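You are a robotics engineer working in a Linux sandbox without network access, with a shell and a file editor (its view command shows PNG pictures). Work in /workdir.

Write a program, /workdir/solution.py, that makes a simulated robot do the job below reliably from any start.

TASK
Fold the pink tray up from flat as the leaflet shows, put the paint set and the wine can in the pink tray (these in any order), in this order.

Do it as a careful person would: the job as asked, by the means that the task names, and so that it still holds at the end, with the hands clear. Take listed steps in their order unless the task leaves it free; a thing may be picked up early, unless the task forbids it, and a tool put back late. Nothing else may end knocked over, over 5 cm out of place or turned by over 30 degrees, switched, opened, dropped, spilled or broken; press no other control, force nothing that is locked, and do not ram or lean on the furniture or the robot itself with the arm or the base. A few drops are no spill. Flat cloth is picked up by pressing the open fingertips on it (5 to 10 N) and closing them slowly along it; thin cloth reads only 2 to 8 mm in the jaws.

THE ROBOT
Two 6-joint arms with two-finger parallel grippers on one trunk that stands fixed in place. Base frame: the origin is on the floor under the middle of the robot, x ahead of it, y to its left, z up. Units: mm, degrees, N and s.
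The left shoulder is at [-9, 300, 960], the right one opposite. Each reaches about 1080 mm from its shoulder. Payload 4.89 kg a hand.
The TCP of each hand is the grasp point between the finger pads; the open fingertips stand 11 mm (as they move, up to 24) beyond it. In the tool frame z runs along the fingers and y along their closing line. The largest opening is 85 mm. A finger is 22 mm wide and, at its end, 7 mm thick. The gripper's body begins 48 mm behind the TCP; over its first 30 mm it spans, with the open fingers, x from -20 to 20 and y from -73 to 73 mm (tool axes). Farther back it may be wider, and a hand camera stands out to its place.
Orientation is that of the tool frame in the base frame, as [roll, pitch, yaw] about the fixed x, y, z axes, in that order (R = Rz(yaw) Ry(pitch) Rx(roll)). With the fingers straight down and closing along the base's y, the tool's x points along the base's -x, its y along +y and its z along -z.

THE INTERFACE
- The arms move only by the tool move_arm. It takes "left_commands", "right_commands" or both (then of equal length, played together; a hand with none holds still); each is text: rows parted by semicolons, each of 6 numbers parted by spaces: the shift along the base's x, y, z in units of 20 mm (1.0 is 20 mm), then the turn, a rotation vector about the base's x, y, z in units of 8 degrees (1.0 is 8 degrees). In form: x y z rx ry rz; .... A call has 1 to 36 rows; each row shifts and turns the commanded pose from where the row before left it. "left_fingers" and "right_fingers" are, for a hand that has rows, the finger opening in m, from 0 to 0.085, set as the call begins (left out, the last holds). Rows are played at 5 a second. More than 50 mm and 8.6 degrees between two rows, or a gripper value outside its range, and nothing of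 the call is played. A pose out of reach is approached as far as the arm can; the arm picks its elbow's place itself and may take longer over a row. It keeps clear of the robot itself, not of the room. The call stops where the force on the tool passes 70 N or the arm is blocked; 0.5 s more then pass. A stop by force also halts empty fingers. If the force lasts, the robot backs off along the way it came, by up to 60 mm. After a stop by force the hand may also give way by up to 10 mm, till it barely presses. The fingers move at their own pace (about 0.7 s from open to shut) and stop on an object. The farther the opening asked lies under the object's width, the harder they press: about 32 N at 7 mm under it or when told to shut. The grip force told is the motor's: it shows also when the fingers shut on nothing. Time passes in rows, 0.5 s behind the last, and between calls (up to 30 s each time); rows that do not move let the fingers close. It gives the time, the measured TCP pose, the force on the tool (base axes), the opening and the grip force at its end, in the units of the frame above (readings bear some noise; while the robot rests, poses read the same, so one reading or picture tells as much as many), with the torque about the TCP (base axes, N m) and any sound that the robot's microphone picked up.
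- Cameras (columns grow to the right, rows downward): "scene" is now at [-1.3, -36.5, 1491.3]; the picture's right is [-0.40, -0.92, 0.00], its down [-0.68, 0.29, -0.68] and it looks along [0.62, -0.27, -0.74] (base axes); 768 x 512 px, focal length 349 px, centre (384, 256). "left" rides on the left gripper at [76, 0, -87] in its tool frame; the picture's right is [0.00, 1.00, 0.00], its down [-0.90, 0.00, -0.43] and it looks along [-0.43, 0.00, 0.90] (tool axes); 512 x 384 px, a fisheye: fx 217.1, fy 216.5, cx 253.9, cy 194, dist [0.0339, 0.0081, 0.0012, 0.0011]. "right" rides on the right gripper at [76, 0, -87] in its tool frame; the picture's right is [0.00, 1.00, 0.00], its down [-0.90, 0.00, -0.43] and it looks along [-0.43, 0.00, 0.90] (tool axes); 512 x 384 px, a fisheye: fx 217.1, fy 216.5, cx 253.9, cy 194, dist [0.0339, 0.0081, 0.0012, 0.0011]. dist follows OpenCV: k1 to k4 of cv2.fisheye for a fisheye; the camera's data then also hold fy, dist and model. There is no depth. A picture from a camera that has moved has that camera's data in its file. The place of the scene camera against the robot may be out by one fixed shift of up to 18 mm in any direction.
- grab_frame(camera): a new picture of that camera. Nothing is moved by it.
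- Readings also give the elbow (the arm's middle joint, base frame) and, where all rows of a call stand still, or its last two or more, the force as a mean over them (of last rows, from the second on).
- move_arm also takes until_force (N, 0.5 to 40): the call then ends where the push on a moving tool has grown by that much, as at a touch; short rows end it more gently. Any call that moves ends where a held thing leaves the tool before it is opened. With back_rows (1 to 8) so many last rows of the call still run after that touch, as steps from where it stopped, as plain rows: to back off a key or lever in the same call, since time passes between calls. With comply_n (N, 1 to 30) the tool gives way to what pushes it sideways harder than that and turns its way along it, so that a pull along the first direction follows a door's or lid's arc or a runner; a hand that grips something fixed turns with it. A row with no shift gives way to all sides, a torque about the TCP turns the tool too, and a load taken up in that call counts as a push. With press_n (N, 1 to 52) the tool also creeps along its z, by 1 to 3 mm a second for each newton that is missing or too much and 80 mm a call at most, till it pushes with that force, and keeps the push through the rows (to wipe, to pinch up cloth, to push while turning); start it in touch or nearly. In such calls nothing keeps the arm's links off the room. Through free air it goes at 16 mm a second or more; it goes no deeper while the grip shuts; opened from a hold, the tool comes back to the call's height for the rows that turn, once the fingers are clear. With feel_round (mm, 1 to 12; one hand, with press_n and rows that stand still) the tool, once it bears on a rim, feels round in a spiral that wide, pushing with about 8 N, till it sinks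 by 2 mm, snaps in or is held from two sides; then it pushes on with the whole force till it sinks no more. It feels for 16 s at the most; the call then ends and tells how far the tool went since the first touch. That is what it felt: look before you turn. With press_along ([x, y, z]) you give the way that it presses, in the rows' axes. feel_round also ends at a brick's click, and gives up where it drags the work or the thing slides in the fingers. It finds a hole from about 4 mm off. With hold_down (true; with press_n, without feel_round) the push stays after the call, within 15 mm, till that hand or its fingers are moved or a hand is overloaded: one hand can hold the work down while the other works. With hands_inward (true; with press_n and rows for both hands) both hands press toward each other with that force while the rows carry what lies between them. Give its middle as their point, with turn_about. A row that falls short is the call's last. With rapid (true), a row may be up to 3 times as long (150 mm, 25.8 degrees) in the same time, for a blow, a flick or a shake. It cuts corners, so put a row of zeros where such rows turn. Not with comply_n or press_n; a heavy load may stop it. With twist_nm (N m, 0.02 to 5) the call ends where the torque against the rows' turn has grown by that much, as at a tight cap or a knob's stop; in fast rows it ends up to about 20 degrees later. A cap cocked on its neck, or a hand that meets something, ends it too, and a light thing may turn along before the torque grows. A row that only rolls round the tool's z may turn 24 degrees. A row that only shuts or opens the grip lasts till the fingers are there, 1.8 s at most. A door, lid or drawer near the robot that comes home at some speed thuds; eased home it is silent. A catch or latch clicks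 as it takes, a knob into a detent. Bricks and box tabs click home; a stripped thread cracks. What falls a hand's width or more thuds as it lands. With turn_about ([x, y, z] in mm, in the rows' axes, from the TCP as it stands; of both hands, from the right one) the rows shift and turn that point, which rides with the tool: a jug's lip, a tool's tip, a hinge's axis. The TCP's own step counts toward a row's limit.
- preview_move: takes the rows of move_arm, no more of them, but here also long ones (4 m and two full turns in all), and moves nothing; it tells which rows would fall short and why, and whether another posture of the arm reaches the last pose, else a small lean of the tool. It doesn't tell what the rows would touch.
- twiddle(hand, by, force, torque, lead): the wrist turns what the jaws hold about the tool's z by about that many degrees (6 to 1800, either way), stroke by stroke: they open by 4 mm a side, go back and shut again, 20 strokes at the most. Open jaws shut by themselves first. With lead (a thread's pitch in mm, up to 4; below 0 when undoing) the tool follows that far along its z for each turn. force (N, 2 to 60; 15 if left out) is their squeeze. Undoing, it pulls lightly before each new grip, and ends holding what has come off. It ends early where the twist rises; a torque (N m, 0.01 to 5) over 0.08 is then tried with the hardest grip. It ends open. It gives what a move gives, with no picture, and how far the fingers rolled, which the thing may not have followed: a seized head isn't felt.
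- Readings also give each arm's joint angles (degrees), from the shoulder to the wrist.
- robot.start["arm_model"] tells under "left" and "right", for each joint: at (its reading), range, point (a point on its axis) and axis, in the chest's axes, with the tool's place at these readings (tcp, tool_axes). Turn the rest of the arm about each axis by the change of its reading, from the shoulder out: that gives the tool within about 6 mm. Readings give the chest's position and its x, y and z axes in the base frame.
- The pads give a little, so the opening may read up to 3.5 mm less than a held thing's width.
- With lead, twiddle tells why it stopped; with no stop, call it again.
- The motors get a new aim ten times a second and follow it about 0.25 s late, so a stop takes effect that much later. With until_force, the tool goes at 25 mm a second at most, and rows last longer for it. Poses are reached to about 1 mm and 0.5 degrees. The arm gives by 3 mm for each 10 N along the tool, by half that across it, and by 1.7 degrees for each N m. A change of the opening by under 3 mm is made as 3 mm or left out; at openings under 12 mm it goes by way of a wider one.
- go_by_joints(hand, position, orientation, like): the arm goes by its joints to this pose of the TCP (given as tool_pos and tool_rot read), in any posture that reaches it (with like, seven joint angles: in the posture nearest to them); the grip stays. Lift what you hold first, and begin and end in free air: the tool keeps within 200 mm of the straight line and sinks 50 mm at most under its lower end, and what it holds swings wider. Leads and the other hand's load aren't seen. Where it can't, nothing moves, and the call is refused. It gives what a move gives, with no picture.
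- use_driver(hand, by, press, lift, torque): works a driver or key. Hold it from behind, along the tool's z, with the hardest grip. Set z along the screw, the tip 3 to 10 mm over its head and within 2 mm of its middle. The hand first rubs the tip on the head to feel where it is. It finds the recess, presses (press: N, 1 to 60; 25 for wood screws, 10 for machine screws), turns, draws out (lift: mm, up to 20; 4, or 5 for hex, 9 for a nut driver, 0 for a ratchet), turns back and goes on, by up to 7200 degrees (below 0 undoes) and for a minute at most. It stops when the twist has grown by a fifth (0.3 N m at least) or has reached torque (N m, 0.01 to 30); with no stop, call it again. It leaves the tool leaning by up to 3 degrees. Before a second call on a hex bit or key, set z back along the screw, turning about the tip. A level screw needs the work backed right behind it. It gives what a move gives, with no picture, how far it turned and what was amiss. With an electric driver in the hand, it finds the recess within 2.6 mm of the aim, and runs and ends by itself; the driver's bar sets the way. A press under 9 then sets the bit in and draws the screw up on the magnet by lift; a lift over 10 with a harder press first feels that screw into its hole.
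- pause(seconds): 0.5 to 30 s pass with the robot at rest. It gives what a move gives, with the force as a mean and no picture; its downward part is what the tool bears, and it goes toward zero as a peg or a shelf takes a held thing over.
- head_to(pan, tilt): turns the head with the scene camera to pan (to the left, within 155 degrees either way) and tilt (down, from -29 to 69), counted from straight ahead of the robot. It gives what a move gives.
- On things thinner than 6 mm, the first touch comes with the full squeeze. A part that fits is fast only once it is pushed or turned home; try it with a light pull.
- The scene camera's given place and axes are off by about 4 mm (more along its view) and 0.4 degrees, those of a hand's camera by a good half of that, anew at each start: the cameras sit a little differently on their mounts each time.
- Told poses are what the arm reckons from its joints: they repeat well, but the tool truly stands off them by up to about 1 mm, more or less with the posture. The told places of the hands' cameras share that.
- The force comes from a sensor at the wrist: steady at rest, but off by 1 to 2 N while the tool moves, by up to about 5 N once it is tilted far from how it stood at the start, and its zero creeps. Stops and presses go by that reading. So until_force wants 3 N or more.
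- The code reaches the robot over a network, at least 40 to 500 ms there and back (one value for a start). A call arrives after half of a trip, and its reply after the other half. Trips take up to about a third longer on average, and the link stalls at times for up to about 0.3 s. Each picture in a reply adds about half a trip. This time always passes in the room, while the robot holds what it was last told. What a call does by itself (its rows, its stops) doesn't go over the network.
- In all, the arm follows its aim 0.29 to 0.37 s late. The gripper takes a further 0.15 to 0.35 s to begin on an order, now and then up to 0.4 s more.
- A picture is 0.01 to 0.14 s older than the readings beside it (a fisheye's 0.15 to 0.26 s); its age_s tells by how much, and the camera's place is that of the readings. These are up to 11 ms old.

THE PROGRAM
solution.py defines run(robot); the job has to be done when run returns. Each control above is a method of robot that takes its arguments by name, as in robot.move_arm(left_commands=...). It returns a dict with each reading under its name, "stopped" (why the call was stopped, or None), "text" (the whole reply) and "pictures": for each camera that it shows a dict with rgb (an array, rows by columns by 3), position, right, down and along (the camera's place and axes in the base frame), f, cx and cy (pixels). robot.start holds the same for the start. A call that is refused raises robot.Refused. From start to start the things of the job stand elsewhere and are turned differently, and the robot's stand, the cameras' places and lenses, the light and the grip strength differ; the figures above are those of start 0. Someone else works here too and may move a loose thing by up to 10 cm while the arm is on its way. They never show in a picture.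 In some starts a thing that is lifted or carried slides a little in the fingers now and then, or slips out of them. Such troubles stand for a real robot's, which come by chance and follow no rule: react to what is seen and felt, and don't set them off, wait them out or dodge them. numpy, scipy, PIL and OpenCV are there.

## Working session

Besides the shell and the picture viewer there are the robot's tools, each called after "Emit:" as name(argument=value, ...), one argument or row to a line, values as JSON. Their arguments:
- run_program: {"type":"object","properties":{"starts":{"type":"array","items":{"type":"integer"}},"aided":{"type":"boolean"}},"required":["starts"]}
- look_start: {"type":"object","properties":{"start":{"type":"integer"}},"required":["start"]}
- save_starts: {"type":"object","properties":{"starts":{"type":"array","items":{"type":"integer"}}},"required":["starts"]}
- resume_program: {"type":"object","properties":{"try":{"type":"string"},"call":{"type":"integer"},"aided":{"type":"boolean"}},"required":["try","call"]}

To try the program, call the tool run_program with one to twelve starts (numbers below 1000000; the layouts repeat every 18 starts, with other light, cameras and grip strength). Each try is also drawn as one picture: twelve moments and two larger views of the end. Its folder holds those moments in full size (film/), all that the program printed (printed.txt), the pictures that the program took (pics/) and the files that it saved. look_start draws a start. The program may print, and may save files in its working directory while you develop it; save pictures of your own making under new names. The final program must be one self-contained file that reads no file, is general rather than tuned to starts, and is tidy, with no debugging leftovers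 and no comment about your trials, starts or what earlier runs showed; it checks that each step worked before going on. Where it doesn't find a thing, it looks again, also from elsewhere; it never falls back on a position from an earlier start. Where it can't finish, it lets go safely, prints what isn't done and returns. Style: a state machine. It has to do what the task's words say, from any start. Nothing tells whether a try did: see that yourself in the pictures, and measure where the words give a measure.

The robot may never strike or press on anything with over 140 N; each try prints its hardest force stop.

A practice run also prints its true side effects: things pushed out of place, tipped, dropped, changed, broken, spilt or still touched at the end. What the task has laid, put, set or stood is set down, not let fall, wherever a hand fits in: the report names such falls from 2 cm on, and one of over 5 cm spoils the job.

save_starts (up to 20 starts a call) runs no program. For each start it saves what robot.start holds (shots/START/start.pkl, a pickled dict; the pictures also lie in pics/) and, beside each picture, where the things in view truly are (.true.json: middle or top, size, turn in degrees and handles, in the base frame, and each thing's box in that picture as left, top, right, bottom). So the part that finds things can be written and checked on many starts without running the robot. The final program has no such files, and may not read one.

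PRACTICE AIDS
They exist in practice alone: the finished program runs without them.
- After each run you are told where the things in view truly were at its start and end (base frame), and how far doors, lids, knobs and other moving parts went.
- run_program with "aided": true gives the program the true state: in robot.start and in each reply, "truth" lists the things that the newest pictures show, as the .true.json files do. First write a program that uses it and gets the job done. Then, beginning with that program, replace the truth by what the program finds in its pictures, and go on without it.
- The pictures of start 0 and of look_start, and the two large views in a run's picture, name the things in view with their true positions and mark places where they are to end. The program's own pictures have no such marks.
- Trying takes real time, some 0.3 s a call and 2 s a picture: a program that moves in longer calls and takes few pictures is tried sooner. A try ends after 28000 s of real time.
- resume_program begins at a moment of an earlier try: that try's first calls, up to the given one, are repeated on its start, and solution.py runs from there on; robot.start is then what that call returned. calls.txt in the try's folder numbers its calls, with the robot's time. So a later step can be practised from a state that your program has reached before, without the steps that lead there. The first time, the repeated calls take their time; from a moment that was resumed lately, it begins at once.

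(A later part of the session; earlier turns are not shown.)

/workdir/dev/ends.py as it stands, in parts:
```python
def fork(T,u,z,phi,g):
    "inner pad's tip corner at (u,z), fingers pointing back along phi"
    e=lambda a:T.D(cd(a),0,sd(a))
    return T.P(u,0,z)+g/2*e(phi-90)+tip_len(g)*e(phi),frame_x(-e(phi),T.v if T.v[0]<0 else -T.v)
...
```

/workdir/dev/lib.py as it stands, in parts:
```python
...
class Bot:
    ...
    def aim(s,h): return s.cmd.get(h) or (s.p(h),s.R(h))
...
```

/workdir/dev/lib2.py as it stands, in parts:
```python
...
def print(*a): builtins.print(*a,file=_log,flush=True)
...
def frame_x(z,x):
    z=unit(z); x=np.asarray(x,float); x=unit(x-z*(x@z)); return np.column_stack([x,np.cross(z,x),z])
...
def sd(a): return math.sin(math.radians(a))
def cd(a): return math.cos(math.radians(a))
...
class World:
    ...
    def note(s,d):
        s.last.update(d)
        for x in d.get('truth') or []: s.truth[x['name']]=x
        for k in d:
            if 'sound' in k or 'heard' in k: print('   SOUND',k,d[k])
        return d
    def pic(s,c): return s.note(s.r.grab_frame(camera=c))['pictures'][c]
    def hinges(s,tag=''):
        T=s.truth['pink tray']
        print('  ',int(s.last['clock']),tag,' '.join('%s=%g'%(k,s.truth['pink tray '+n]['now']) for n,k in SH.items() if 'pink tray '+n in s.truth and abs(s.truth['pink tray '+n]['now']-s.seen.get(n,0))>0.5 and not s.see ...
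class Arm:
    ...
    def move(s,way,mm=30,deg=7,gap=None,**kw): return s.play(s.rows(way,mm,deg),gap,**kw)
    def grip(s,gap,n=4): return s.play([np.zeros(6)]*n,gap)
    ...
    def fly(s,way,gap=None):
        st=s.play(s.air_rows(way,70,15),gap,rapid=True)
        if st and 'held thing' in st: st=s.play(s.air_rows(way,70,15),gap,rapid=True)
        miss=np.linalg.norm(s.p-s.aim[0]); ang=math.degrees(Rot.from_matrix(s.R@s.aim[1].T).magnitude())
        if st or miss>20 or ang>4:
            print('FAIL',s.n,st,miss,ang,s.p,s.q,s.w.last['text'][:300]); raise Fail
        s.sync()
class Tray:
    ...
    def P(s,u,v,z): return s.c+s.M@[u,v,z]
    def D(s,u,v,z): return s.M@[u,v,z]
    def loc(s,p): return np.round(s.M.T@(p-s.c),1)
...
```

View /workdir/runs/024_start41/film.png

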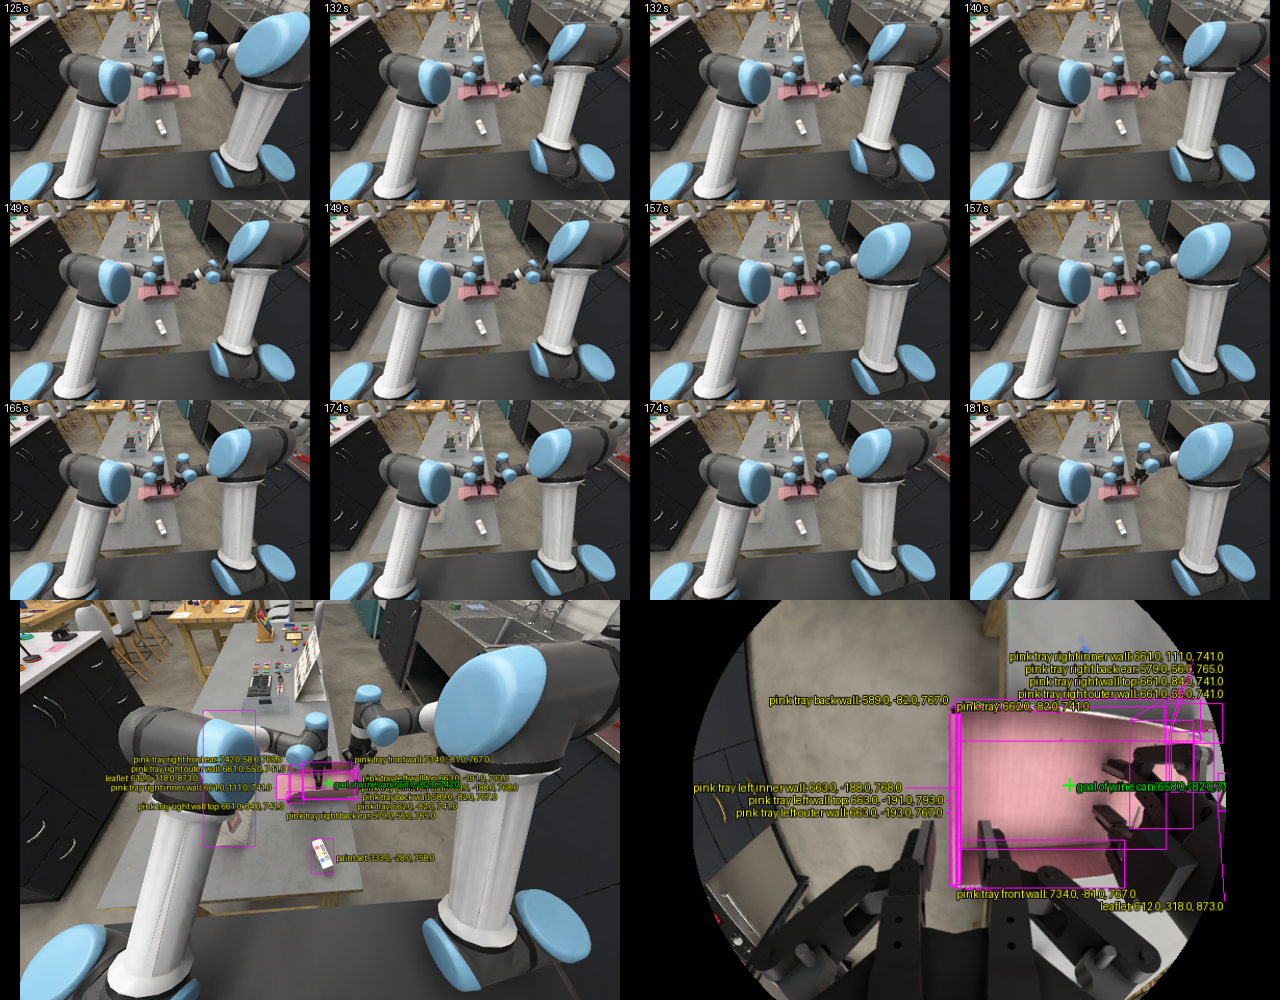

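```bash
cd /workdir/dev; cat > e18.py <<'EOF'
def run(robot):
  try:
    w=World(robot); out=np.array([0,-1.,0]); w.pic('scene'); T=Tray(w,'end',out); A=w.R
    at=lambda u,z,g:fork(T,u,z,90,g)
    w.hinges('start')
    A.fly([at(107,65,0)],gap=0); A.grip(0,3)
    for F in (4,8,15):
        print(A.move([at(107,45,0)],mm=2,until_force=F if F==4 else F/2)); w.hinges('press %d'%F); print(T.loc(A.p)-T.loc(at(0,0,0)[0]))
        print([l for l in w.last['text'].split('\n') if not l.startswith(('left','right','chest','head'))], [k for k in w.last if not k.startswith(('left','right','chest','head'))])
    A.fly([(A.aim[0]+Z*60,None)]); w.hinges('off'); w.pic('right')
    w.note(w.r.pause(seconds=5)); w.pic('scene'); w.hinges('later')
    A.fly([(T.P(60,0,130),frame_x(T.D(sd(25),0,-cd(25)),T.v if T.v[0]<0 else -T.v))]); w.pic('right')
  except Fail: pass
EOF
cat lib2.py ends.py e18.py > ../solution.py
```

```text
(no output)
```

Emit:
resume_program(
  try="024_start41",
  call=87,
  aided=true,
)

```text
start 41: the program ran to its end; ended at 199 s after 11 calls; force stops 0; side effects: kit tray is still touched; picture: runs/025_start41/film.png
truly, at the start (base frame, mm): pink tray middle [637.0, 0.0, 741.0], turned -177.0 degrees; paint set middle [333.0, -28.0, 758.0], turned -162.0 degrees; pink tray inside top [637.0, -4.0, 742.0], turned -177.0 degrees; wine can middle [1004.0, -59.0, 787.0], turned -161.0 degrees; leaflet middle [612.0, 318.0, 873.0], turned -2.0 degrees; pink tray right front ear middle [491.0, 87.0, 741.0], turned to -0.0 degrees (shut 90.0, open 0.0); pink tray front wall middle [631.0, 97.0, 741.0], turned to -0.0 degrees (shut 90.0, open 0.0); pink tray right outer wall middle [500.0, -8.0, 741.0], turned to 0.0 degrees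 (shut 90.0, open 0.0); pink tray left front ear middle [771.0, 104.0, 741.0], turned to -0.0 degrees (shut 90.0, open 0.0); pink tray right wall top middle [472.0, -10.0, 741.0], turned to -0.0 degrees (shut 90.0, open 0.0); pink tray right inner wall middle [444.0, -11.0, 741.0], turned to -0.0 degrees (shut 90.0, open 0.0); pink tray back wall middle [643.0, -96.0, 741.0], turned to -0.0 degrees (shut 90.0, open 0.0); pink tray left back ear middle [783.0, -86.0, 741.0], turned to -0.0 degrees (shut 90.0, open 0.0); pink tray left outer wall middle [774.0, 9.0, 741.0], turned to 0.0 degrees (shut 90.0, open 0.0); pink tray right back ear middle [503.0, -103.0, 741.0], turned to -0.0 degrees (shut 90.0, open 0.0); pink tray left wall top middle [802.0, 10.0, 741.0], turned to -0.0 degrees (shut 90.0, open 0.0)
truly, at the end (base frame, mm): pink tray middle [662.0, -82.0, 741.0], turned 90.0 degrees; paint set middle [333.0, -28.0, 758.0], turned -162.0 degrees; pink tray inside top [658.0, -82.0, 742.0], turned 90.0 degrees; wine can middle [1004.0, -59.0, 787.0], turned -161.0 degrees; pink tray back wall middle [590.0, -82.0, 767.0], turned to 87.0 degrees (shut 90.0, open 0.0); pink tray left wall top middle [663.0, -190.0, 793.0], turned to 88.6 degrees (shut 90.0, open 0.0); pink tray front wall middle [735.0, -81.0, 767.0], turned to 87.0 degrees (shut 90.0, open 0.0); pink tray right outer wall middle [661.0, 55.0, 741.0], turned to 0.2 degrees (shut 90.0, open 0.0); pink tray left inner wall middle [663.0, -188.0, 767.0], turned to 90.6 degrees (shut 90.0, open 0.0); pink tray left back ear middle [622.0, -191.0, 767.0], turned to 89.6 degrees (shut 90.0, open 0.0); pink tray right wall top middle [661.0, 84.0, 741.0], turned to 0.0 degrees (shut 90.0, open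 0.0); pink tray right back ear middle [580.0, 57.0, 765.0], turned to -16.5 degrees (shut 90.0, open 0.0); pink tray right front ear middle [742.0, 58.0, 765.0], turned to -14.9 degrees (shut 90.0, open 0.0); pink tray right inner wall middle [661.0, 112.0, 741.0], turned to -0.0 degrees (shut 90.0, open 0.0); leaflet middle [612.0, 318.0, 873.0], turned -2.0 degrees
truly, parts that move: pink tray right front ear turns from 90 (shut) to 0 (open) degrees: -0 at the start, -14.9 to -0 on the way, -14.9 at the end; pink tray front wall turns from 90 (shut) to 0 (open) degrees: -0 at the start, -0 to 87 on the way, 87 at the end; pink tray right outer wall turns from 90 (shut) to 0 (open) degrees: 0 at the start, 0 to 0.2 on the way, 0.2 at the end; pink tray left front ear turns from 90 (shut) to 0 (open) degrees: -0 at the start, -0 to -0 on the way, -0 at the end; pink tray right wall top turns from 90 (shut) to 0 (open) degrees: -0 at the start, -0 to -0 on the way, 0 at the end; pink tray right inner wall turns from 90 (shut) to 0 (open) degrees: -0 at the start, -0 to -0 on the way, -0 at the end; pink tray back wall turns from 90 (shut) to 0 (open) degrees: -0 at the start, -0 to 87 on the way, 87 at the end; pink tray left back ear turns from 90 (shut) to 0 (open) degrees: -0 at the start, -0 to 90 on the way, 89.6 at the end
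```

```bash
cd /workdir; cat $(ls -d runs/*|tail -1)/log.txt; ls $(ls -d runs/*|tail -1)/pics
```

```text
   180 start Fw=86.6 Bw=86.2 RFe=-14.9 RBe=-16.5 Lo=89.5 Lt=81.4 Li=97.7 662 -82 90 F -0.1 0.3 -0.5 g 25.2
   SOUND heard click, click
   TEXT ['heard: click, click']
stopped in row 9 (right hand): the force on the tool changed by as much as was asked; the commanded pose now lies on the row's line, as far along as the tool got
   186 press 4 Lt=88.6 Li=90.6 662 -82 90 F -0.8 0.0 0.1 g 0.0
[106.9  -0.4  54. ]
['clock: 186.6', 'heard: click, click', "stopped in row 9 (right hand): the force on the tool changed by as much as was asked; the commanded pose now lies on the row's line, as far along as the tool got"] ['stopped', 'text', 'clock', 'taken', 'truth', 'pictures', 'arm_model', 'heard', 'stopped in row 9 (right hand)']
stopped in row 3 (right hand): the force on the tool changed by as much as was asked; the commanded pose now lies on the row's line, as far along as the tool got
   187 press 8  662 -82 90 F -0.5 -0.1 0.2 g 0.0
[106.8  -0.4  54.1]
['clock: 187.8', "stopped in row 3 (right hand): the force on the tool changed by as much as was asked; the commanded pose now lies on the row's line, as far along as the tool got"] ['stopped', 'text', 'clock', 'taken', 'truth', 'pictures', 'arm_model', 'heard', 'stopped in row 9 (right hand)', 'stopped in row 3 (right hand)']
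stopped in row 4 (right hand): the force on the tool changed by as much as was asked; the commanded pose now lies on the row's line, as far along as the tool got
   189 press 15 Bw=87 662 -82 90 F -0.6 -0.1 1.5 g 0.0
[106.6   0.4  53.9]
['clock: 189.3', "stopped in row 4 (right hand): the force on the tool changed by as much as was asked; the commanded pose now lies on the row's line, as far along as the tool got"] ['stopped', 'text', 'clock', 'taken', 'truth', 'pictures', 'arm_model', 'heard', 'stopped in row 9 (right hand)', 'stopped in row 3 (right hand)', 'stopped in row 4 (right hand)']
   190 off  662 -82 90 F -1.2 0.8 -0.1 g 0.0
   196 later  662 -82 90 F -1.8 0.2 -0.3 g 0.0
FAIL right None 18.572291188757514 9.800508946404545 [ 662.  -160.2  873.7] [ 16.9  33.4   0.   87.3 116.1 104.6  17.4] clock: 198.6
left_tool_pos: [660.9, -36.3, 763.4]
left_tool_rot: [179.6, 0.3, 90.2]
left_ft_force: [-2.2, -1.3, 24.7]
left_still pressing with: 25
left_moment: [0.02, -0.05, 0.07]
left_finger_gap: 42.0
left_finger_force: 5.8
left_joint angles: [26.9, 49.7, 0.0, 76.4, 126.6, 89.9, -62.8]
left_elbow: 
115_right.json
115_right.png
116_scene.json
116_scene.png
123_right.json
123_right.png
126_scene.json
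126_scene.png
```

```bash
cd /workdir; for i in 1 2 3; do echo "--- e$i"; cat dev/e$i.py; done; cat dev/vis.py dev/lay.py
```

```text
--- e1
def run(robot):
    b=Bot(robot)
    print(robot.start.keys()); print(robot.start['truth'])
    T=b.truth['pink tray']; c=np.array(T['centre']); a=math.radians(T['yaw'])
    d=b.go('left',b.p('left')+[-150,150,100]); print(d['text']); print(d.keys(), d['pictures'].keys())
    for dx,h in [(0,300),(-120,190),(120,190)]:
        p,R=tool_for_cam(c+[dx-40,0,h],[0.15,0,-1],[0,1,0])
        d=b.go('right',p,R); b.show('right'); print(p)
        b.pic('right')
    b.pic('scene')
    b.go('right',[600,-50,1050],frame([0,0,-1],[0,1,0]))
    for dx in [-90,90]:
        p,R=tool_for_cam(np.array([674+dx,272,873])+230*np.array([0,-0.81,0.59]),[0,0.81,-0.59],[-1,0,0])
        d=b.go('right',p,R); b.show('right'); print(p)
        b.pic('right')
    print(d['text'])
--- e2
def run(robot):
    b=Bot(robot); T=Tray(b)
    b.go('left',b.p('left')+[0,0,60],gap=0)
    RL=frame_x(-Z,-T.u)
    b.go('left',T.P(0,45,320),RL)
    b.go('left',T.P(0,45,35),RL); b.show('left')
    d=b.go('left',T.P(0,45,15),RL,mm=3,until_force=5); b.show('left','touch')
    d=b.play({'left':[np.zeros(6)]*5},press_n=20,hold_down=True,press_along=[0,0,-1]); b.show('left','hold')
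    RR=frame_x(-Z,-T.v)
    b.go('right',T.P(0,-140,100),RR,gap=0); b.show('right')
    b.go('right',T.P(0,-140,30),RR); b.show('right')
    d=b.go('right',T.P(0,-140,15),RR,mm=2,until_force=4); b.show('right','touch')
    z0=T.loc(b.p('right'))[2]
    b.go('right',T.P(0,-140,z0+0.3),RR); b.show('right','up')
    d=b.go('right',T.P(0,-128,z0+0.3),RR,mm=0.6,until_force=3); b.show('right','edge')
    d=b.play({'right':[np.zeros(6)]*5},press_n=5,press_along=list(T.v)); b.show('right','press'); print(T.loc(b.p('right')))
    b.hinges()
    for k in range(3):
        d=b.play({'right':[np.array([0,0,0.05,0,0,0])]*6},press_n=5,press_along=list(T.v)); b.show('right','press'); print(T.loc(b.p('right')))
        b.hinges()
    b.pic('right'); b.pic('scene'); b.hinges()
    for v,z in [(-125,40),(-115,40),(-105,45),(-95,50),(-85,55)]:
        b.go('right',T.P(0,v,z),RR,mm=3); b.show('right',v); b.hinges()
    b.pic('right'); b.pic('scene')
    b.go('right',T.P(0,-140,55),RR,mm=5); b.show('right'); b.hinges()
    b.note(robot.pause(seconds=5)); b.hinges()
    b.note(robot.pause(seconds=20)); b.hinges()
    b.pic('right'); b.pic('scene'); b.hinges()
--- e3
def run(robot):
    b=Bot(robot); T=Tray(b)
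    b.go('left',b.p('left')+[0,0,60],gap=0)
    RL=frame_x(T.D(sd(15),0,-cd(15)),-T.u)
    b.go('left',T.P(-80,45,320),RL)
    b.go('left',T.P(-80,45,35),RL)
    d=b.go('left',T.P(-80,45,15),RL,mm=3,until_force=5)
    d=b.play({'left':[np.zeros(6)]*5},press_n=25,hold_down=True,press_along=[0,0,-1]); b.show('left','hold')
    def loc(tag): print(tag,T.loc(b.p('right')),np.round(T.M.T@b.F('right'),1),'Bw',b.truth['pink tray back wall']['now'])
    for tilt,F in [(3,5),(8,5),(3,10)]:
        print('tilt',tilt,F)
        RR=frame(T.D(0,sd(tilt),-cd(tilt)),T.v)
        off=42.5*cd(tilt)-11*sd(tilt)
        u=60
        b.go('right',T.P(u,-130+off,100),RR,gap=85)
        b.go('right',T.P(u,-130+off,25),RR)
        d=b.go('right',T.P(u,-130+off,5),RR,mm=2,until_force=4); loc('touch')
        z0=T.loc(b.p('right'))[2]
        d=b.go('right',T.P(u,-118+off,z0+0.1),RR,mm=0.6,until_force=3); loc('edge')
        d=b.play({'right':[np.zeros(6)]*5},press_n=F,press_along=list(T.v)); loc('press')
        b.pic('right')
        for k in range(3):
            d=b.play({'right':[np.array([0,0,0.05,0,0,0])]*(2+k*2)},press_n=F,press_along=list(T.v)); loc('up')
        b.pic('right')
        b.go('right',b.p('right')-T.v*10,RR,mm=3); loc('back')
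        b.go('right',b.p('right')+Z*50,RR)
        b.go('right',T.P(u,-115,100),RR,gap=0)
        b.go('right',T.P(u,-115,40),RR)
        b.go('right',T.P(u,-115,15),RR,mm=3,until_force=5); loc('flat')
        b.go('right',T.P(u,-115,100),RR); loc('off')
import numpy as np, cv2, json, math
from PIL import Image
def load(path):
    c=json.load(open(path.replace('.png','.json')))
    c={k:(np.array(v) if isinstance(v,list) else v) for k,v in c.items()}
    c['rgb']=np.array(Image.open(path).convert('RGB')); return c
def project(c,P):
    d=np.asarray(P,float)-c['position']
    x,y,z=d@c['right'],d@c['down'],d@c['along']
    if c.get('model')=='fisheye':
        r=np.hypot(x,y)+1e-9; t=np.arctan2(r,z); k=c['dist']; t2=t*t
        td=t*(1+t2*(k[0]+t2*(k[1]+t2*(k[2]+t2*k[3]))))
        return np.stack([c['cx']+c['f']*td*x/r,c['cy']+c['fy']*td*y/r],-1)
    z=np.maximum(z,1e-6)
    return np.stack([c['cx']+c['f']*x/z,c['cy']+c['f']*y/z],-1)
def rectify(c,o,u,v,ur,vr,s=1):
    U,V=np.meshgrid(np.arange(ur[0],ur[1],1/s),np.arange(vr[1],vr[0],-1/s))
    P=np.asarray(o,float)+U[...,None]*u+V[...,None]*v
    m=project(c,P).astype(np.float32)
    return cv2.remap(c['rgb'],m[...,0],m[...,1],cv2.INTER_CUBIC)
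from vis import *
import pickle
def truth(s):
    T={}
    for c in ['scene','left','right']:
        for t in json.load(open(f'/workdir/shots/{s}/pics/000_{c}.true.json'))['things']: T[t['name']]=t
    return T
if __name__=='__main__':
    S=0.3; W=int(1100*S);H=int(1150*S)
    M=np.zeros((H*3,W*6,3),np.uint8)
    for s in range(18):
        c=load(f'../shots/{s}/pics/000_scene.png'); T=truth(s)
        im=rectify(c,[0,0,740],np.array([0,-1,0]),np.array([1,0,0]),(-450,650),(100,1250),S)[:H,:W].copy()
        px=lambda p:(int((450-p[1])*S),int((1250-p[0])*S))
        for n in ['leaflet','paint set','wine can']:
            if n in T:
                t=T[n];a=math.radians(t['yaw']);u=np.array([math.cos(a),math.sin(a)]);v=np.array([-u[1],u[0]]);cc=np.array(t['centre'][:2])
                cv2.polylines(im,[np.array([px(cc+i*u*t['size'][0]/2+j*v*t['size'][1]/2) for i,j in [(1,1),(1,-1),(-1,-1),(-1,1)]])],True,(255,255,0))
        cv2.circle(im,px([60,-420]),int(925*S),(0,255,0));cv2.circle(im,px([60,420]),int(925*S),(0,255,255))
        cv2.putText(im,str(s),(5,20),0,0.7,(255,0,0),2)
        M[s//6*H:s//6*H+H,s%6*W:s%6*W+W]=im
    Image.fromarray(M).save('/tmp/a.png')
```

```bash
cd /workdir; for r in 002_start4 003_start5 004_start5; do echo $r; cat runs/$r/printed.txt runs/$r/log.txt 2>/dev/null| cut -c1-220 | head -30; done; nproc; free -g | head -2
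```

```text
002_start4
dict_keys(['stopped', 'text', 'clock', 'left_tool_pos', 'left_tool_rot', 'left_ft_force', 'left_moment', 'left_finger_gap', 'left_finger_force', 'left_joint angles', 'left_elbow', 'right_tool_pos', 'right_tool_rot', 'rig
[{'name': 'pink tray', 'centre': [696.0, -11.0, 741.0], 'size': [221.0, 142.0, 2.0], 'yaw': 163.0, 'tilt': 0, 'foot_top_z': [740.0, 742.0]}, {'name': 'paint set', 'centre': [368.0, -4.0, 758.0], 'size': [102.0, 35.0, 36.
clock: 2.6
left_tool_pos: [481.9, 413.0, 1131.6]
left_tool_rot: [-179.9, 0.1, 180.0]
left_ft_force: [0.5, -0.2, -0.8]
left_moment: [0.03, 0.07, 0.0]
left_finger_gap: 85.2
left_finger_force: 0.1
left_joint angles: [-17.6, -12.5, 0.0, 102.8, 90.3, 89.9, -17.6]
left_elbow: [-26.2, 385.0, 1375.1]
right_tool_pos: [574.0, -275.0, 1011.8]
right_tool_rot: [-180.0, 0.0, -180.0]
right_ft_force: [0.1, -0.1, -0.2]
right_moment: [0.01, 0.03, 0.0]
right_finger_gap: 85.2
right_finger_force: 0.1
right_joint angles: [1.2, 6.3, 0.0, 102.8, 109.1, 90.0, 1.2]
right_elbow: [106.9, -412.1, 1382.0]
left joints allow a turn about the tool's z of: [150.0, -190.0]
chest position: [-0.1, 0.0, 960.0]
chest axes: [[1.0, 0.0001, -0.0001], [-0.0001, 1.0, 0.0], [0.0001, 0.0, 1.0]]
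head pan, tilt: [-2.6, 50.7]
dict_keys(['stopped', 'text', 'clock', 'left_tool_pos', 'left_tool_rot', 'left_ft_force', 'left_moment', 'left_finger_gap', 'left_finger_force', 'left_joint angles', 'left_elbow', 'right_tool_pos', 'right_tool_rot', 'rig
 right t 5.6 p [703.4, -10.9, 935.6] r [-179.7, -16.8, -180.0] F [0.2, 0.2, -0.2] gap 85.2 0.0
[703.36683778 -11.         935.63690077]
 right t 8.0 p [583.6, -10.6, 826.3] r [179.7, -16.8, -179.9] F [0.6, -0.1, -0.4] gap 85.2 0.0
[583.36683778 -11.         825.63690077]
 right t 10.7 p [806.5, -12.8, 824.8] r [179.7, -16.9, -179.9] F [0.2, 0.5, 0.0] gap 85.2 0.1
[823.36683778 -11.         825.63690077]
003_start5
 left t 7.5 p [635.2, 44.3, 779.7] r [-154.9, 0.3, -176.9] F [-0.7, 1.5, 1.1] gap 0.0 32.3
   STOP stopped in row 9 (left hand): the force on the tool changed by as much as was asked; the commanded pose now lies on the row's line, as far along as the tool got
touch left t 10.0 p [634.4, 44.5, 765.3] r [-154.9, 0.3, -176.8] F [-0.8, 1.0, 3.6] gap 0.0 32.2
hold left t 12.0 p [634.7, 44.7, 764.3] r [-154.6, 0.4, -176.9] F [-3.3, -0.4, 13.8] gap 0.0 32.9
clock: 12.0
left_tool_pos: [634.7, 44.7, 764.3]
left_tool_rot: [-154.6, 0.4, -176.9]
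left_ft_force: [-3.3, -0.4, 13.8]
left_mean force: [-3.0, -0.17, 11.64]
left_still pressing with: 15
left_moment: [-0.21, 0.02, 0.04]
left_finger_gap: 0.0
left_finger_force: 32.9
left_joint angles: [13.3, 41.0, 0.0, 101.8, 150.8, 65.8, 18.0]
left_elbow: [330.0, 349.0, 1281.0]
right_tool_pos: [642.3, -332.5, 1008.1
 right t 15.7 p [643.8, -139.3, 839.7] r [179.9, -0.3, -87.1] F [0.0, 0.1, 0.4] gap 0.0 32.0
 right t 17.3 p [644.4, -140.4, 775.2] r [-179.9, 0.3, -87.2] F [-0.2, 0.1, 0.3] gap 0.0 32.1
   STOP stopped in row 9 (right hand): the force on the tool changed by as much as was asked; the commanded pose now lies on the row's line, as far along as the tool got
touch right t 19.9 p [643.9, -139.7, 764.2] r [-179.9, 0.3, -86.7] F [0.2, 0.3, 0.2] gap 0.0 32.5
rest right t 21.7 p [644.0, -139.8, 764.4] r [-179.9, 0.3, -86.7] F [-0.1, 0.1, 0.3] gap 0.0 32.4
up right t 22.9 p [644.9, -139.2, 764.8] r [-180.0, -0.2, -87.2] F [0.1, 0.0, 0.3] gap 0.0 31.9
   STOP stopped in row 15 (right hand): the force on the tool changed by as much as was asked; the commanded pose now lies on the row's line, as far along as the tool got
edge right t 27.6 p [643.5, -133.0, 764.8] r [-180.0, -0.2, -87.2] F [0.0, -0.9, 0.0] gap 0.0 29.4
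rest right t 29.4 p [643.5, -133.1, 764.9] r [-180.0, -0.2, -87.2] F [0.3, -0.4, 0.2] gap 0.0 32.5
[  -0.5 -133.3   24.9]
      [637.0, 0.0, 741.0] -177.0 0
3 right t 30.7 p [643.7, -133.2, 767.7] r [-179.9, 0.3, -86.7] F [0.0, -0.3, 0.3] gap 0.0 32.1
      [637.0, 0.0, 741.0] -177.0 0
6 right t 32.1 p [644.3, -132.3, 770.8] r [-179.9, -0.3, -87.2] F [0.0, -0.1, 0.1] gap 0.0 32.4
004_start5
 left t 7.9 p [634.6, 44.9, 775.2] r [179.8, -0.1, -177.0] F [0.4, 0.1, 0.3] gap 0.0 32.3
   STOP stopped in row 6 (left hand): the force on the tool changed by as much
touch left t 9.8 p [634.8, 45.0, 766.1] r [179.8, 0.0, -177.0] F [0.3, 0.1, 0.6] gap 0.0 30.2
hold left t 11.8 p [634.8, 45.0, 765.6] r [179.8, 0.0, -177.0] F [-5.3, 3.2, 19.8] gap 0.0 29.8
 right t 15.6 p [645.0, -139.4, 840.3] r [179.9, -0.2, -87.1] F [0.1, 0.2, 0.3] gap 0.0 32.5
 right t 17.1 p [645.0, -139.2, 770.9] r [179.9, -0.2, -87.1] F [0.1, 0.0, 0.6] gap 0.0 32.1
   STOP stopped in row 6 (right hand): the force on the tool changed by as muc
touch right t 19.1 p [644.6, -139.5, 764.1] r [179.9, -0.2, -87.1] F [0.1, -0.1, 0.0] gap 0.0 32.1
up right t 20.2 p [644.7, -139.5, 764.4] r [179.9, -0.2, -87.1] F [-0.1, -0.1, 0.1] gap 0.0 31.7
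   STOP stopped in row 15 (right hand): the force on the tool changed by as mu
edge right t 23.9 p [644.6, -133.3, 764.6] r [180.0, -0.2, -87.1] F [0.2, -1.5, 0.1] gap 0.0 32.3
press right t 25.9 p [644.6, -133.1, 764.3] r [179.9, -0.5, -87.1] F [-0.1, -5.5, 0.7] gap 0.0 29.9
[   0.6 -133.3   24.3]
      [637.0, 0.0, 741.0] -177.0 0
press right t 28.1 p [644.2, -131.1, 770.7] r [179.9, -0.2, -87.1] F [-0.1, -0.1, -0.3] gap 0.0 31.9
[   0.3 -131.3   30.7]
     Bw=1.2 [637.0, 0.0, 741.0] -177.0 0
press right t 30.2 p [644.7, -122.9, 776.9] r [-180.0, -0.2, -87.1] F [0.1, -0.4, 0.2] gap 0.0 32.1
[   1.3 -123.1   36.9]
     Bw=1.2 [637.0, 0.0, 741.0] -177.0 0
press right t 32.4 p [643.9, -115.1, 781.7] r [179.9, -0.2, -87.1] F [0.0, -0.6, -0.2] gap 0.0 32.3
[   0.9 -115.3   41.7]
     Bw=1.2 [637.0, 0.0, 741.0] -177.0 0
     Bw=1.2 [638.0, 0.0, 741.0] -177.0 0
-125 right t 35.1 p [643.2, -124.7, 780.4] r [-180.0, -0.1, -87.1] F [-0.2, 0.4, -0.1] gap 0.0 32.1
     Bw=1.2 [638.0, 0.0, 741.0] -177.0 0
-115 right t 36.9 p [643.1, -114.3, 781.0] r [179.9, -0.2, -87.1] F [-0.3, -0.4, 0.1] gap 0.0 32.3
     Bw=1.2 [638.0, 0.0, 741.0] -177.0 0
-105 right t 38.7 p [643.0, -104.5, 785.5] r [179.9, -0.2, -87.1] F [0.0, -0.1, -0.1] gap 0.0 31.8
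     Bw=1.2 [638.0, 0.0, 741.0] -177.0 0
2
               total        used        free      shared  buff/cache   available
Mem:               3           0           3           0           0           3
```

```bash
cd /workdir; grep -l -i drag dev/*.py; for i in 5 6; do echo "--- e$i"; cat dev/e$i.py | cut -c1-200 | head -40; done; for r in 006_start5 007_start5; do echo $r; cat runs/$r/printed.txt runs/$r/log.txt 2>/dev/null| cut -c1-160 | head -24; done; cd dev; python lay.py
```

```text
dev/e11.py
--- e5
def run(robot):
    b=Bot(robot); T=Tray(b)
    b.go('left',b.p('left')+[0,0,60],gap=85)
    RL=frame_x(-Z,T.v)
    b.go('left',T.P(0,58,320),RL)
    b.go('left',T.P(0,58,25),RL)
    d=b.go('left',T.P(0,58,5),RL,mm=3,until_force=5)
    d=b.play({'left':[np.zeros(6)]*5},press_n=20,hold_down=True,press_along=[0,0,-1]); b.show('left','hold')
    def loc(tag): print(tag,b.last['clock'],T.loc(b.p('right')),np.round(T.M.T@b.F('right'),1),b.last.get('right_mean force'),'Bw',b.truth['pink tray back wall']['now'])
    RR=frame_x(-Z,-T.v)
    u=0;F=4
    b.go('right',T.P(u,-138,100),RR,gap=0)
    for rep in range(2):
        b.go('right',T.P(u,-138,29),RR)
        d=b.go('right',T.P(u,-138,15),RR,mm=2,until_force=4); loc('touch')
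        z0=T.loc(b.p('right'))[2]
        b.go('right',T.P(u,-135,z0+0.2),RR,mm=1)
        d=b.play({'right':[np.zeros(6)]*8},press_n=F,press_along=list(T.v)); loc('press')
        d=b.play({'right':[np.array([0,0,0.025,0,0,0])]*(4 if rep==0 else 12)},press_n=F,press_along=list(T.v)); loc('up')
        if rep==0: b.go('right',T.P(u,-138,T.loc(b.p('right'))[2]),RR,mm=3); loc('back')
    a0=7
    for a1 in [20,35,50]:
        A=np.linspace(a0,a1,8); rows=[np.r_[T.D(0,52.3*(cd(x)-cd(y)),52.3*(sd(y)-sd(x))*0.9)/20,0,0,0] for x,y in zip(A,A[1:])]; a0=a1
        d=b.play({'right':rows},press_n=3,press_along=list(T.v)); loc('arc%d'%a1)
    b.pic('right'); b.pic('scene')
    def relax(z):
        b.note(robot.pause(seconds=1)); loc('  held')
        b.go('right',T.P(u,T.loc(b.p('right'))[1]-3,z),RR,mm=8)
        b.go('right',T.P(u,-138,z),RR,mm=8); loc('  free')
        b.note(robot.pause(seconds=4)); loc('  +4s')
    relax(58)
    b.go('right',T.P(u,-138,27),RR,mm=8)
    b.go('right',T.P(u,-110,33),RR,mm=3); loc('in')
    b.go('right',T.P(u,-83,55),RR,mm=3); loc('90')
    relax(55)
    b.go('right',T.P(u,-138,40),RR,mm=8)
    b.go('right',T.P(u,-83,58),RR,mm=4)
    b.go('right',T.P(u,-70,58),RR,mm=3); loc('110')
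    relax(58)
    b.go('right',T.P(u,-83,58),RR,mm=4)
--- e6
def run(robot):
    b=Bot(robot); T=Tray(b)
    def loc(tag): print(tag,b.last['clock'],T.loc(b.p('right')),np.round(T.M.T@b.F('right'),1),'Bw',b.truth['pink tray back wall']['now'])
    np.set_printoptions(suppress=True)
    RR=frame_x(-Z,-T.v)
    u=0;F=4
    b.go('right',T.P(u,-138,100),RR,gap=0)
    for rep in range(5):
        b.go('right',T.P(u,-138,29),RR)
        d=b.go('right',T.P(u,-138,15),RR,mm=2,until_force=4); loc('touch')
        z0=T.loc(b.p('right'))[2]
        b.go('right',T.P(u,-135,z0+0.2),RR,mm=1)
        d=b.play({'right':[np.zeros(6)]*8},press_n=F,press_along=list(T.v)); loc('press')
        d=b.play({'right':[np.array([0,0,0.025,0,0,0])]*12},press_n=F,press_along=list(T.v)); loc('up')
        if b.F('right')@T.v<-2: break
        b.go('right',T.P(u,-138,T.loc(b.p('right'))[2]),RR,mm=3); loc('back')
    a0=7
    for a1 in [20,35,50]:
        A=np.linspace(a0,a1,8); rows=[np.r_[T.D(0,52.3*(cd(x)-cd(y)),52.3*(sd(y)-sd(x))*0.9)/20,0,0,0] for x,y in zip(A,A[1:])]; a0=a1
        d=b.play({'right':rows},press_n=3,press_along=list(T.v)); loc('arc%d'%a1)
    b.pic('right'); b.pic('scene')
    def relax(z):
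        b.note(robot.pause(seconds=1)); loc('  held')
        b.go('right',T.P(u,T.loc(b.p('right'))[1]-3,z),RR,mm=8)
        b.go('right',T.P(u,-138,z),RR,mm=8); loc('  free')
        b.note(robot.pause(seconds=4)); loc('  +4s')
    relax(58)
    b.go('right',T.P(u,-138,27),RR,mm=8)
    b.go('right',T.P(u,-110,33),RR,mm=3); loc('in')
    b.go('right',T.P(u,-83,55),RR,mm=3); loc('90')
    relax(55)
    b.go('right',T.P(u,-138,40),RR,mm=8)
    b.go('right',T.P(u,-83,58),RR,mm=4)
    b.go('right',T.P(u,-70,58),RR,mm=3); loc('110')
    relax(58)
    b.go('right',T.P(u,-83,58),RR,mm=4)
    b.go('right',T.P(u,-55,55),RR,mm=3); loc('130')
    b.pic('right'); b.pic('scene')
    relax(58)
    b.note(robot.pause(seconds=30)); loc('  +30s')
006_start5
   STOP stopped in row 5 (left hand): the force on the tool changed by as much
hold left t 11.5 p [555.3, 40.9, 767.3] r [180.0, 15.3, -176.8] F [-2.9, 3.8, 30.2] gap 0.0 30.1
tilt 0 10
   STOP stopped in row 6 (right hand): the force on the tool changed by as muc
touch [  10.4 -138.5   24.3] [-0.2  0.   0.3] Bw 0.0
   STOP stopped in row 13 (right hand): the force on the tool changed by as mu
edge [   9.5 -133.3   24.5] [ 0.5 -1.3 -0.2] Bw 0.0
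press [  10.7 -132.4   24.5] [ 0.8 -9.   1.9] Bw -0.0
up [   9.9 -128.2   28. ] [-0.1 -0.2 -0.1] Bw 1.2
back [  10.1 -137.8   28.4] [ 0.   0.1 -0.2] Bw 1.2
   STOP stopped in row 6 (right hand): the force on the tool changed by as muc
touch [   9.6 -137.8   24.3] [-0.5 -0.2  0.3] Bw 1.2
   STOP stopped in row 1 (right hand): the force on the tool changed by as muc
edge [  10.1 -137.8   24.3] [-0.6  0.5  1.2] Bw 1.2
press [  11.  -131.    24.1] [ 2.5 -9.6  1. ] Bw 1.0
up [  11.1 -130.2   27.3] [ 2.2 -8.9 -0.3] Bw 4.4
back [   9.8 -134.8   27.9] [-0.  -0.1 -0.1] Bw 0.9
   STOP stopped in row 6 (right hand): the force on the tool changed by as muc
touch [   8.8 -134.8   24. ] [-0.1 -0.6  0.7] Bw 0.9
   STOP stopped in row 1 (right hand): the force on the tool changed by as muc
edge [   9.3 -134.9   23.9] [-0.4 -0.1  1.6] Bw 0.9
press [  10.3 -130.    24.1] [ 1.8 -9.7  1.2] Bw 0.8
up [  10.1 -129.3   27.2] [  2.6 -10.5  -0.4] Bw 4.0
back [   8.8 -133.8   28. ] [0.  0.1 0.1] Bw 1.1
007_start5
   STOP stopped in row 6 (left hand): the force on the tool changed by as much
hold left t 12.0 p [634.7, 57.1, 752.6] r [179.9, -0.1, 93.0] F [-4.3, 2.7, 18.8] gap 85.5 0.5
   STOP stopped in row 5 (right hand): the force on the tool changed by as muc
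touch 19.1 [  -0.7 -138.1   24. ] [ 0.3 -0.   0. ] [-0.1, 0.0, -0.13] Bw -0.0
press 23.5 [   0.3 -133.2   24.8] [ 0.1 -3.6  0. ] [0.21, -3.09, 0.02] Bw 0.1
up 25.3 [   0.3 -133.5   25.8] [-0.1 -3.2  0.2] [0.21, -3.09, 0.02] Bw 0.3
back 26.7 [-1.000e-01 -1.366e+02  2.670e+01] [0.  0.3 0.3] [0.21, -3.09, 0.02] Bw 0.3
   STOP stopped in row 5 (right hand): the force on the tool changed by as muc
touch 29.7 [  -0.4 -136.8   24.2] [-0.3  0.3  0.4] [0.21, -3.09, 0.02] Bw 0.3
press 33.7 [-1.000e-01 -1.332e+02  2.420e+01] [ 0.1 -3.7  0.2] [-0.14, -3.26, 0.03] Bw 0.2
up 37.0 [   0.4 -130.4   30.2] [-0.5 -0.6  0. ] [-0.14, -3.26, 0.03] Bw 1.2
arc20 39.4 [   0.4 -122.6   40.5] [-0.2 -0.3 -0.1] [-0.14, -3.26, 0.03] Bw 1.2
arc35 41.8 [  -0.2 -110.7   51.2] [ 0.1 -0.2  0. ] [-0.14, -3.26, 0.03] Bw 1.1
arc50 44.2 [  0.1 -95.9  60.2] [ 0.2 -0.4  0.2] [-0.14, -3.26, 0.03] Bw 1.1
  held 46.9 [ -0.  -95.9  60.2] [-0.1 -0.4  0.3] [-0.12, -0.31, 0.18] Bw 1.1
  free 50.0 [  -0.2 -137.9   58.4] [0.3 0.3 0.4] [-0.12, -0.31, 0.18] Bw 1.1
  +4s 54.8 [  -0.3 -137.7   58.3] [0.  0.5 0.2] [0.12, 0.33, 0.17] Bw 1.1
in 59.6 [   0.3 -110.    33. ] [ 0.1 -0.4  0.1] [0.12, 0.33, 0.17] Bw 1.1
90 63.0 [  0.8 -83.4  55.1] [ 0.2 -0.2  0.2] [0.12, 0.33, 0.17] Bw 1.1
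  held 64.8 [  0.7 -83.3  55.1] [ 0.2 -0.1  0.1] [0.22, -0.43, 0.08] Bw 1.1
  free 68.4 [   1.1 -139.    55. ] [ 0.2 -0.2  0.4] [0.22, -0.43, 0.08] Bw 1.1
  +4s 73.1 [   0.8 -138.5   55.1] [ 0.1 -0.1  0.5] [0.12, 0.09, 0.38] Bw 1.1
110 80.4 [  0.6 -70.1  57.8] [-0.1 -0.3  0.2] [0.12, 0.09, 0.38] Bw 1.1
  held 82.2 [  0.7 -70.1  58.1] [ 0.2 -0.5  0.3] [-0.05, -0.37, 0.18] Bw 1.1
```

View /tmp/a.png

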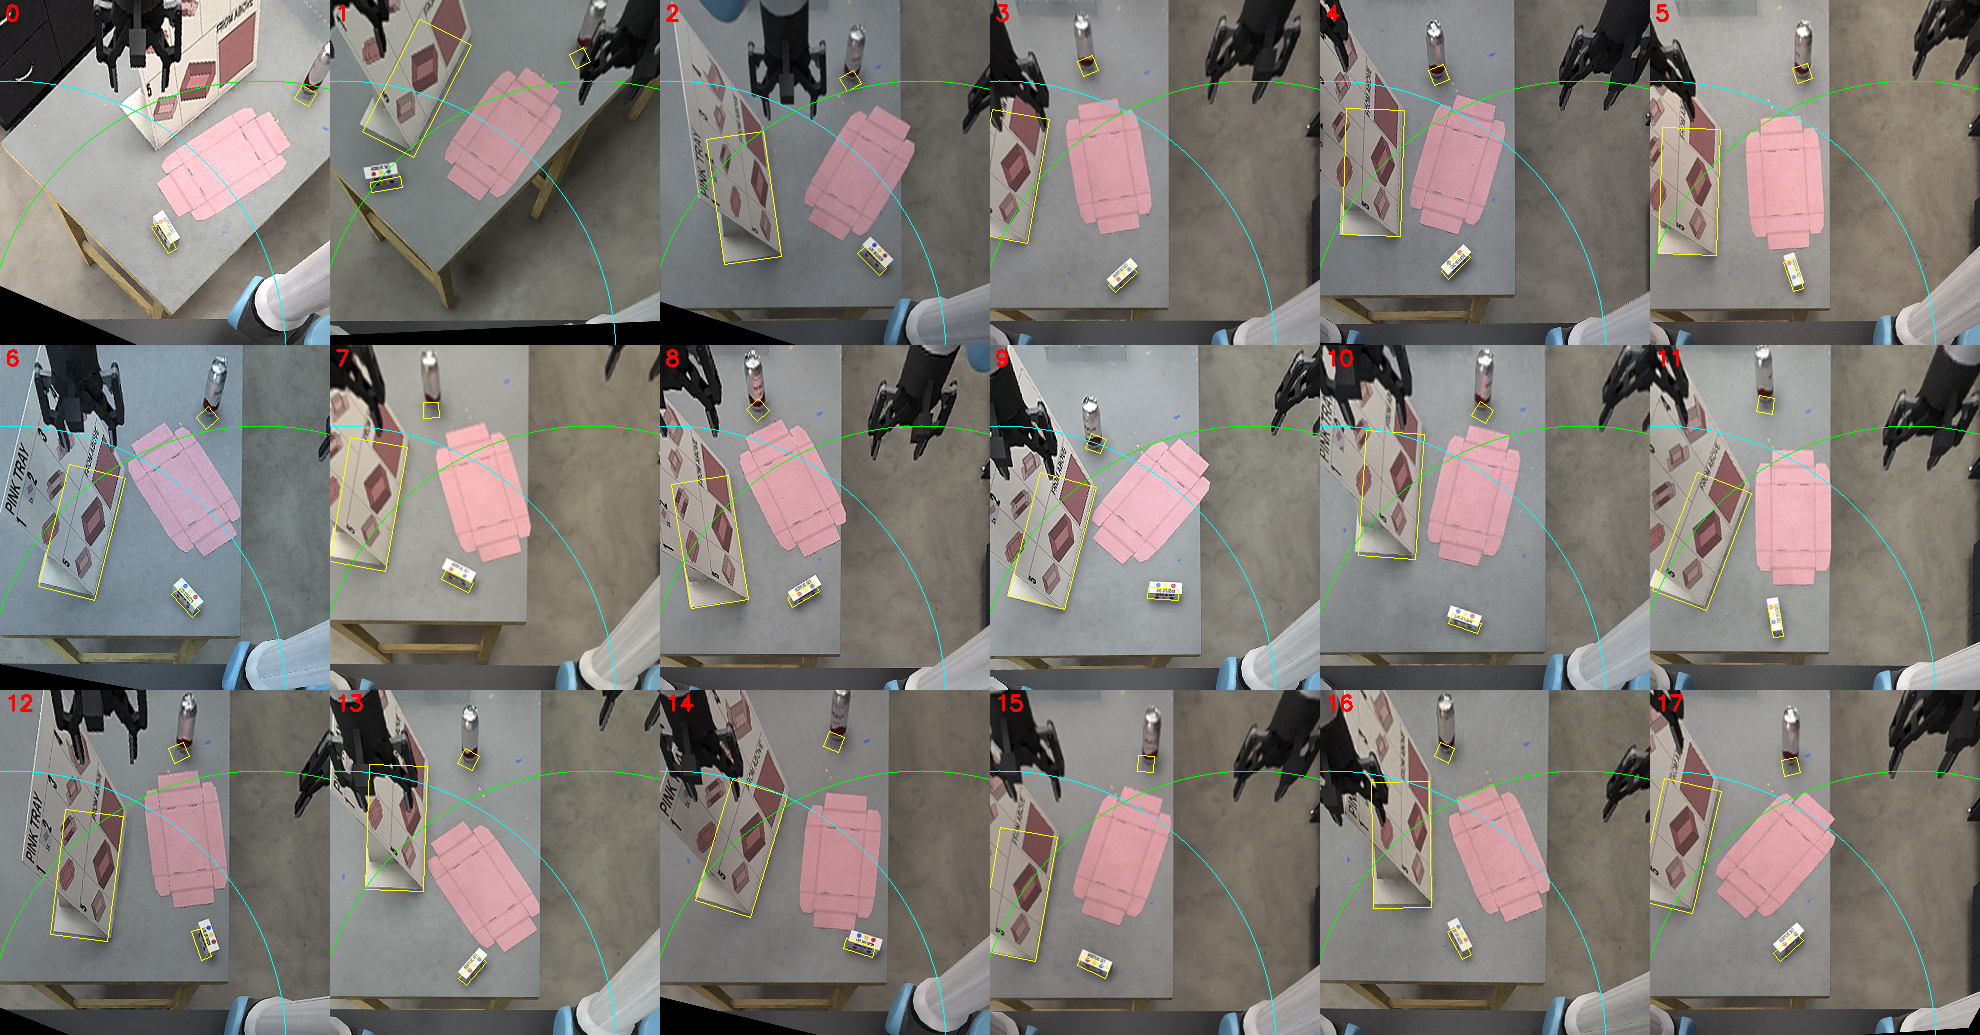

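```bash
cd /workdir; grep -n -i -A14 "def drag" dev/e11.py | cut -c1-220; for d in runs/*; do if grep -q -i "drag" $d/solution.py; then echo $d; cat $d/printed.txt $d/log.txt 2>/dev/null| cut -c1-200 | head -14; fi; done
```

```text
4:    def drag(name,R,gap,F,d,turn=0,n=6):
5-        T=Tray(b); c0=T.c.copy(); y0=b.truth['pink tray']['yaw']; p=T.c+Z*(1.5+tip_len(gap))
6-        fly(b,'right',[(p+Z*25,R),(p+Z*4,R)],gap=gap)
7-        b.go('right',p-Z*8,R,mm=3,until_force=4)
8-        b.play({'right':[np.zeros(6)]*2+[np.r_[np.array(d)/n/20,0,0,turn/n/8]]*n},press_n=F)
9-        print(name,F,d,turn,'->',Tray(b).c-c0,b.truth['pink tray']['yaw']-y0,b.F('right'),b.gap('right'))
10-        fly(b,'right',[(b.p('right')+Z*25,None)])
11-    R=frame(-Z,T.u)
12-    fly(b,'right',[(T.c+Z*100,R)],gap=0)
13-    drag('closed',R,0,6,[0,-40,0])
14-    drag('closed',R,0,14,[0,40,0])
15-    drag('open',R,85,6,[0,-40,0])
16-    drag('open',R,85,14,[0,40,0])
17-    drag('open',R,85,8,[0,0,0],20)
18-    drag('g20',R,20,6,[0,-40,0])
runs/013_start5
   STOP stopped in row 3 (right hand): the force on the tool changed by as muc
closed 6 [0, -40, 0] 0 -> [  1. -18.   0.] 1.0 [-0.4  3.1  7.2] 0.0
   STOP stopped in row 4 (right hand): the force on the tool changed by as muc
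closed 14 [0, 40, 0] 0 -> [ 4. 21.  0.] 0.0 [ 0.  -5.9 12.9] 0.0
   STOP stopped in row 4 (right hand): the force on the tool changed by as muc
open 6 [0, -40, 0] 0 -> [  1. -29.   0.] 0.0 [-0.1  3.3  6.6] 85.5
   STOP stopped in row 4 (right hand): the force on the tool changed by as muc
open 14 [0, 40, 0] 0 -> [ 2. 30.  0.] 0.0 [-0.1 -4.   8.1] 87.6
   STOP stopped in row 1 (right hand): the held thing left the tool; the comma
   STOP stopped in row 4 (right hand): the force on the tool changed by as muc
open 8 [0, 0, 0] 20 -> [0. 0. 0.] 0.0 [-1.3  0.2  8. ] 85.5
   STOP stopped in row 4 (right hand): the force on the tool changed by as muc
g20 6 [0, -40, 0] 0 -> [  0. -25.   0.] 1.0 [0.5 2.1 5.7] 19.5
   STOP stopped in row 3 (right hand): the force on the tool changed by as muc
```

```bash
cd /workdir; python -c "
from PIL import Image
M=Image.new('RGB',(2048,1152))
for i,s in enumerate([0,1,2,6,10,16]):
    for j,c in enumerate(['left','right']):
        M.paste(Image.open(f'shots/{s}/pics/000_{c}.png'),((i%2)*1024+j*512,(i//2)*384))
M.save('/tmp/a.png')"; cat shots/0/pics/000_left.json | tr -d ' \n' | cut -c1-600
```

```text
{"position":[485.2,-21.4,1135.0],"right":[-0.0009,1.0,-0.001],"down":[0.9023,0.0012,0.4311],"along":[0.4311,-0.0006,-0.9023],"f":217.1,"cx":253.9,"cy":194.0,"fy":216.5,"dist":[0.0339,0.0081,0.0012,0.0011],"model":"fisheye","age_s":0.223}
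```

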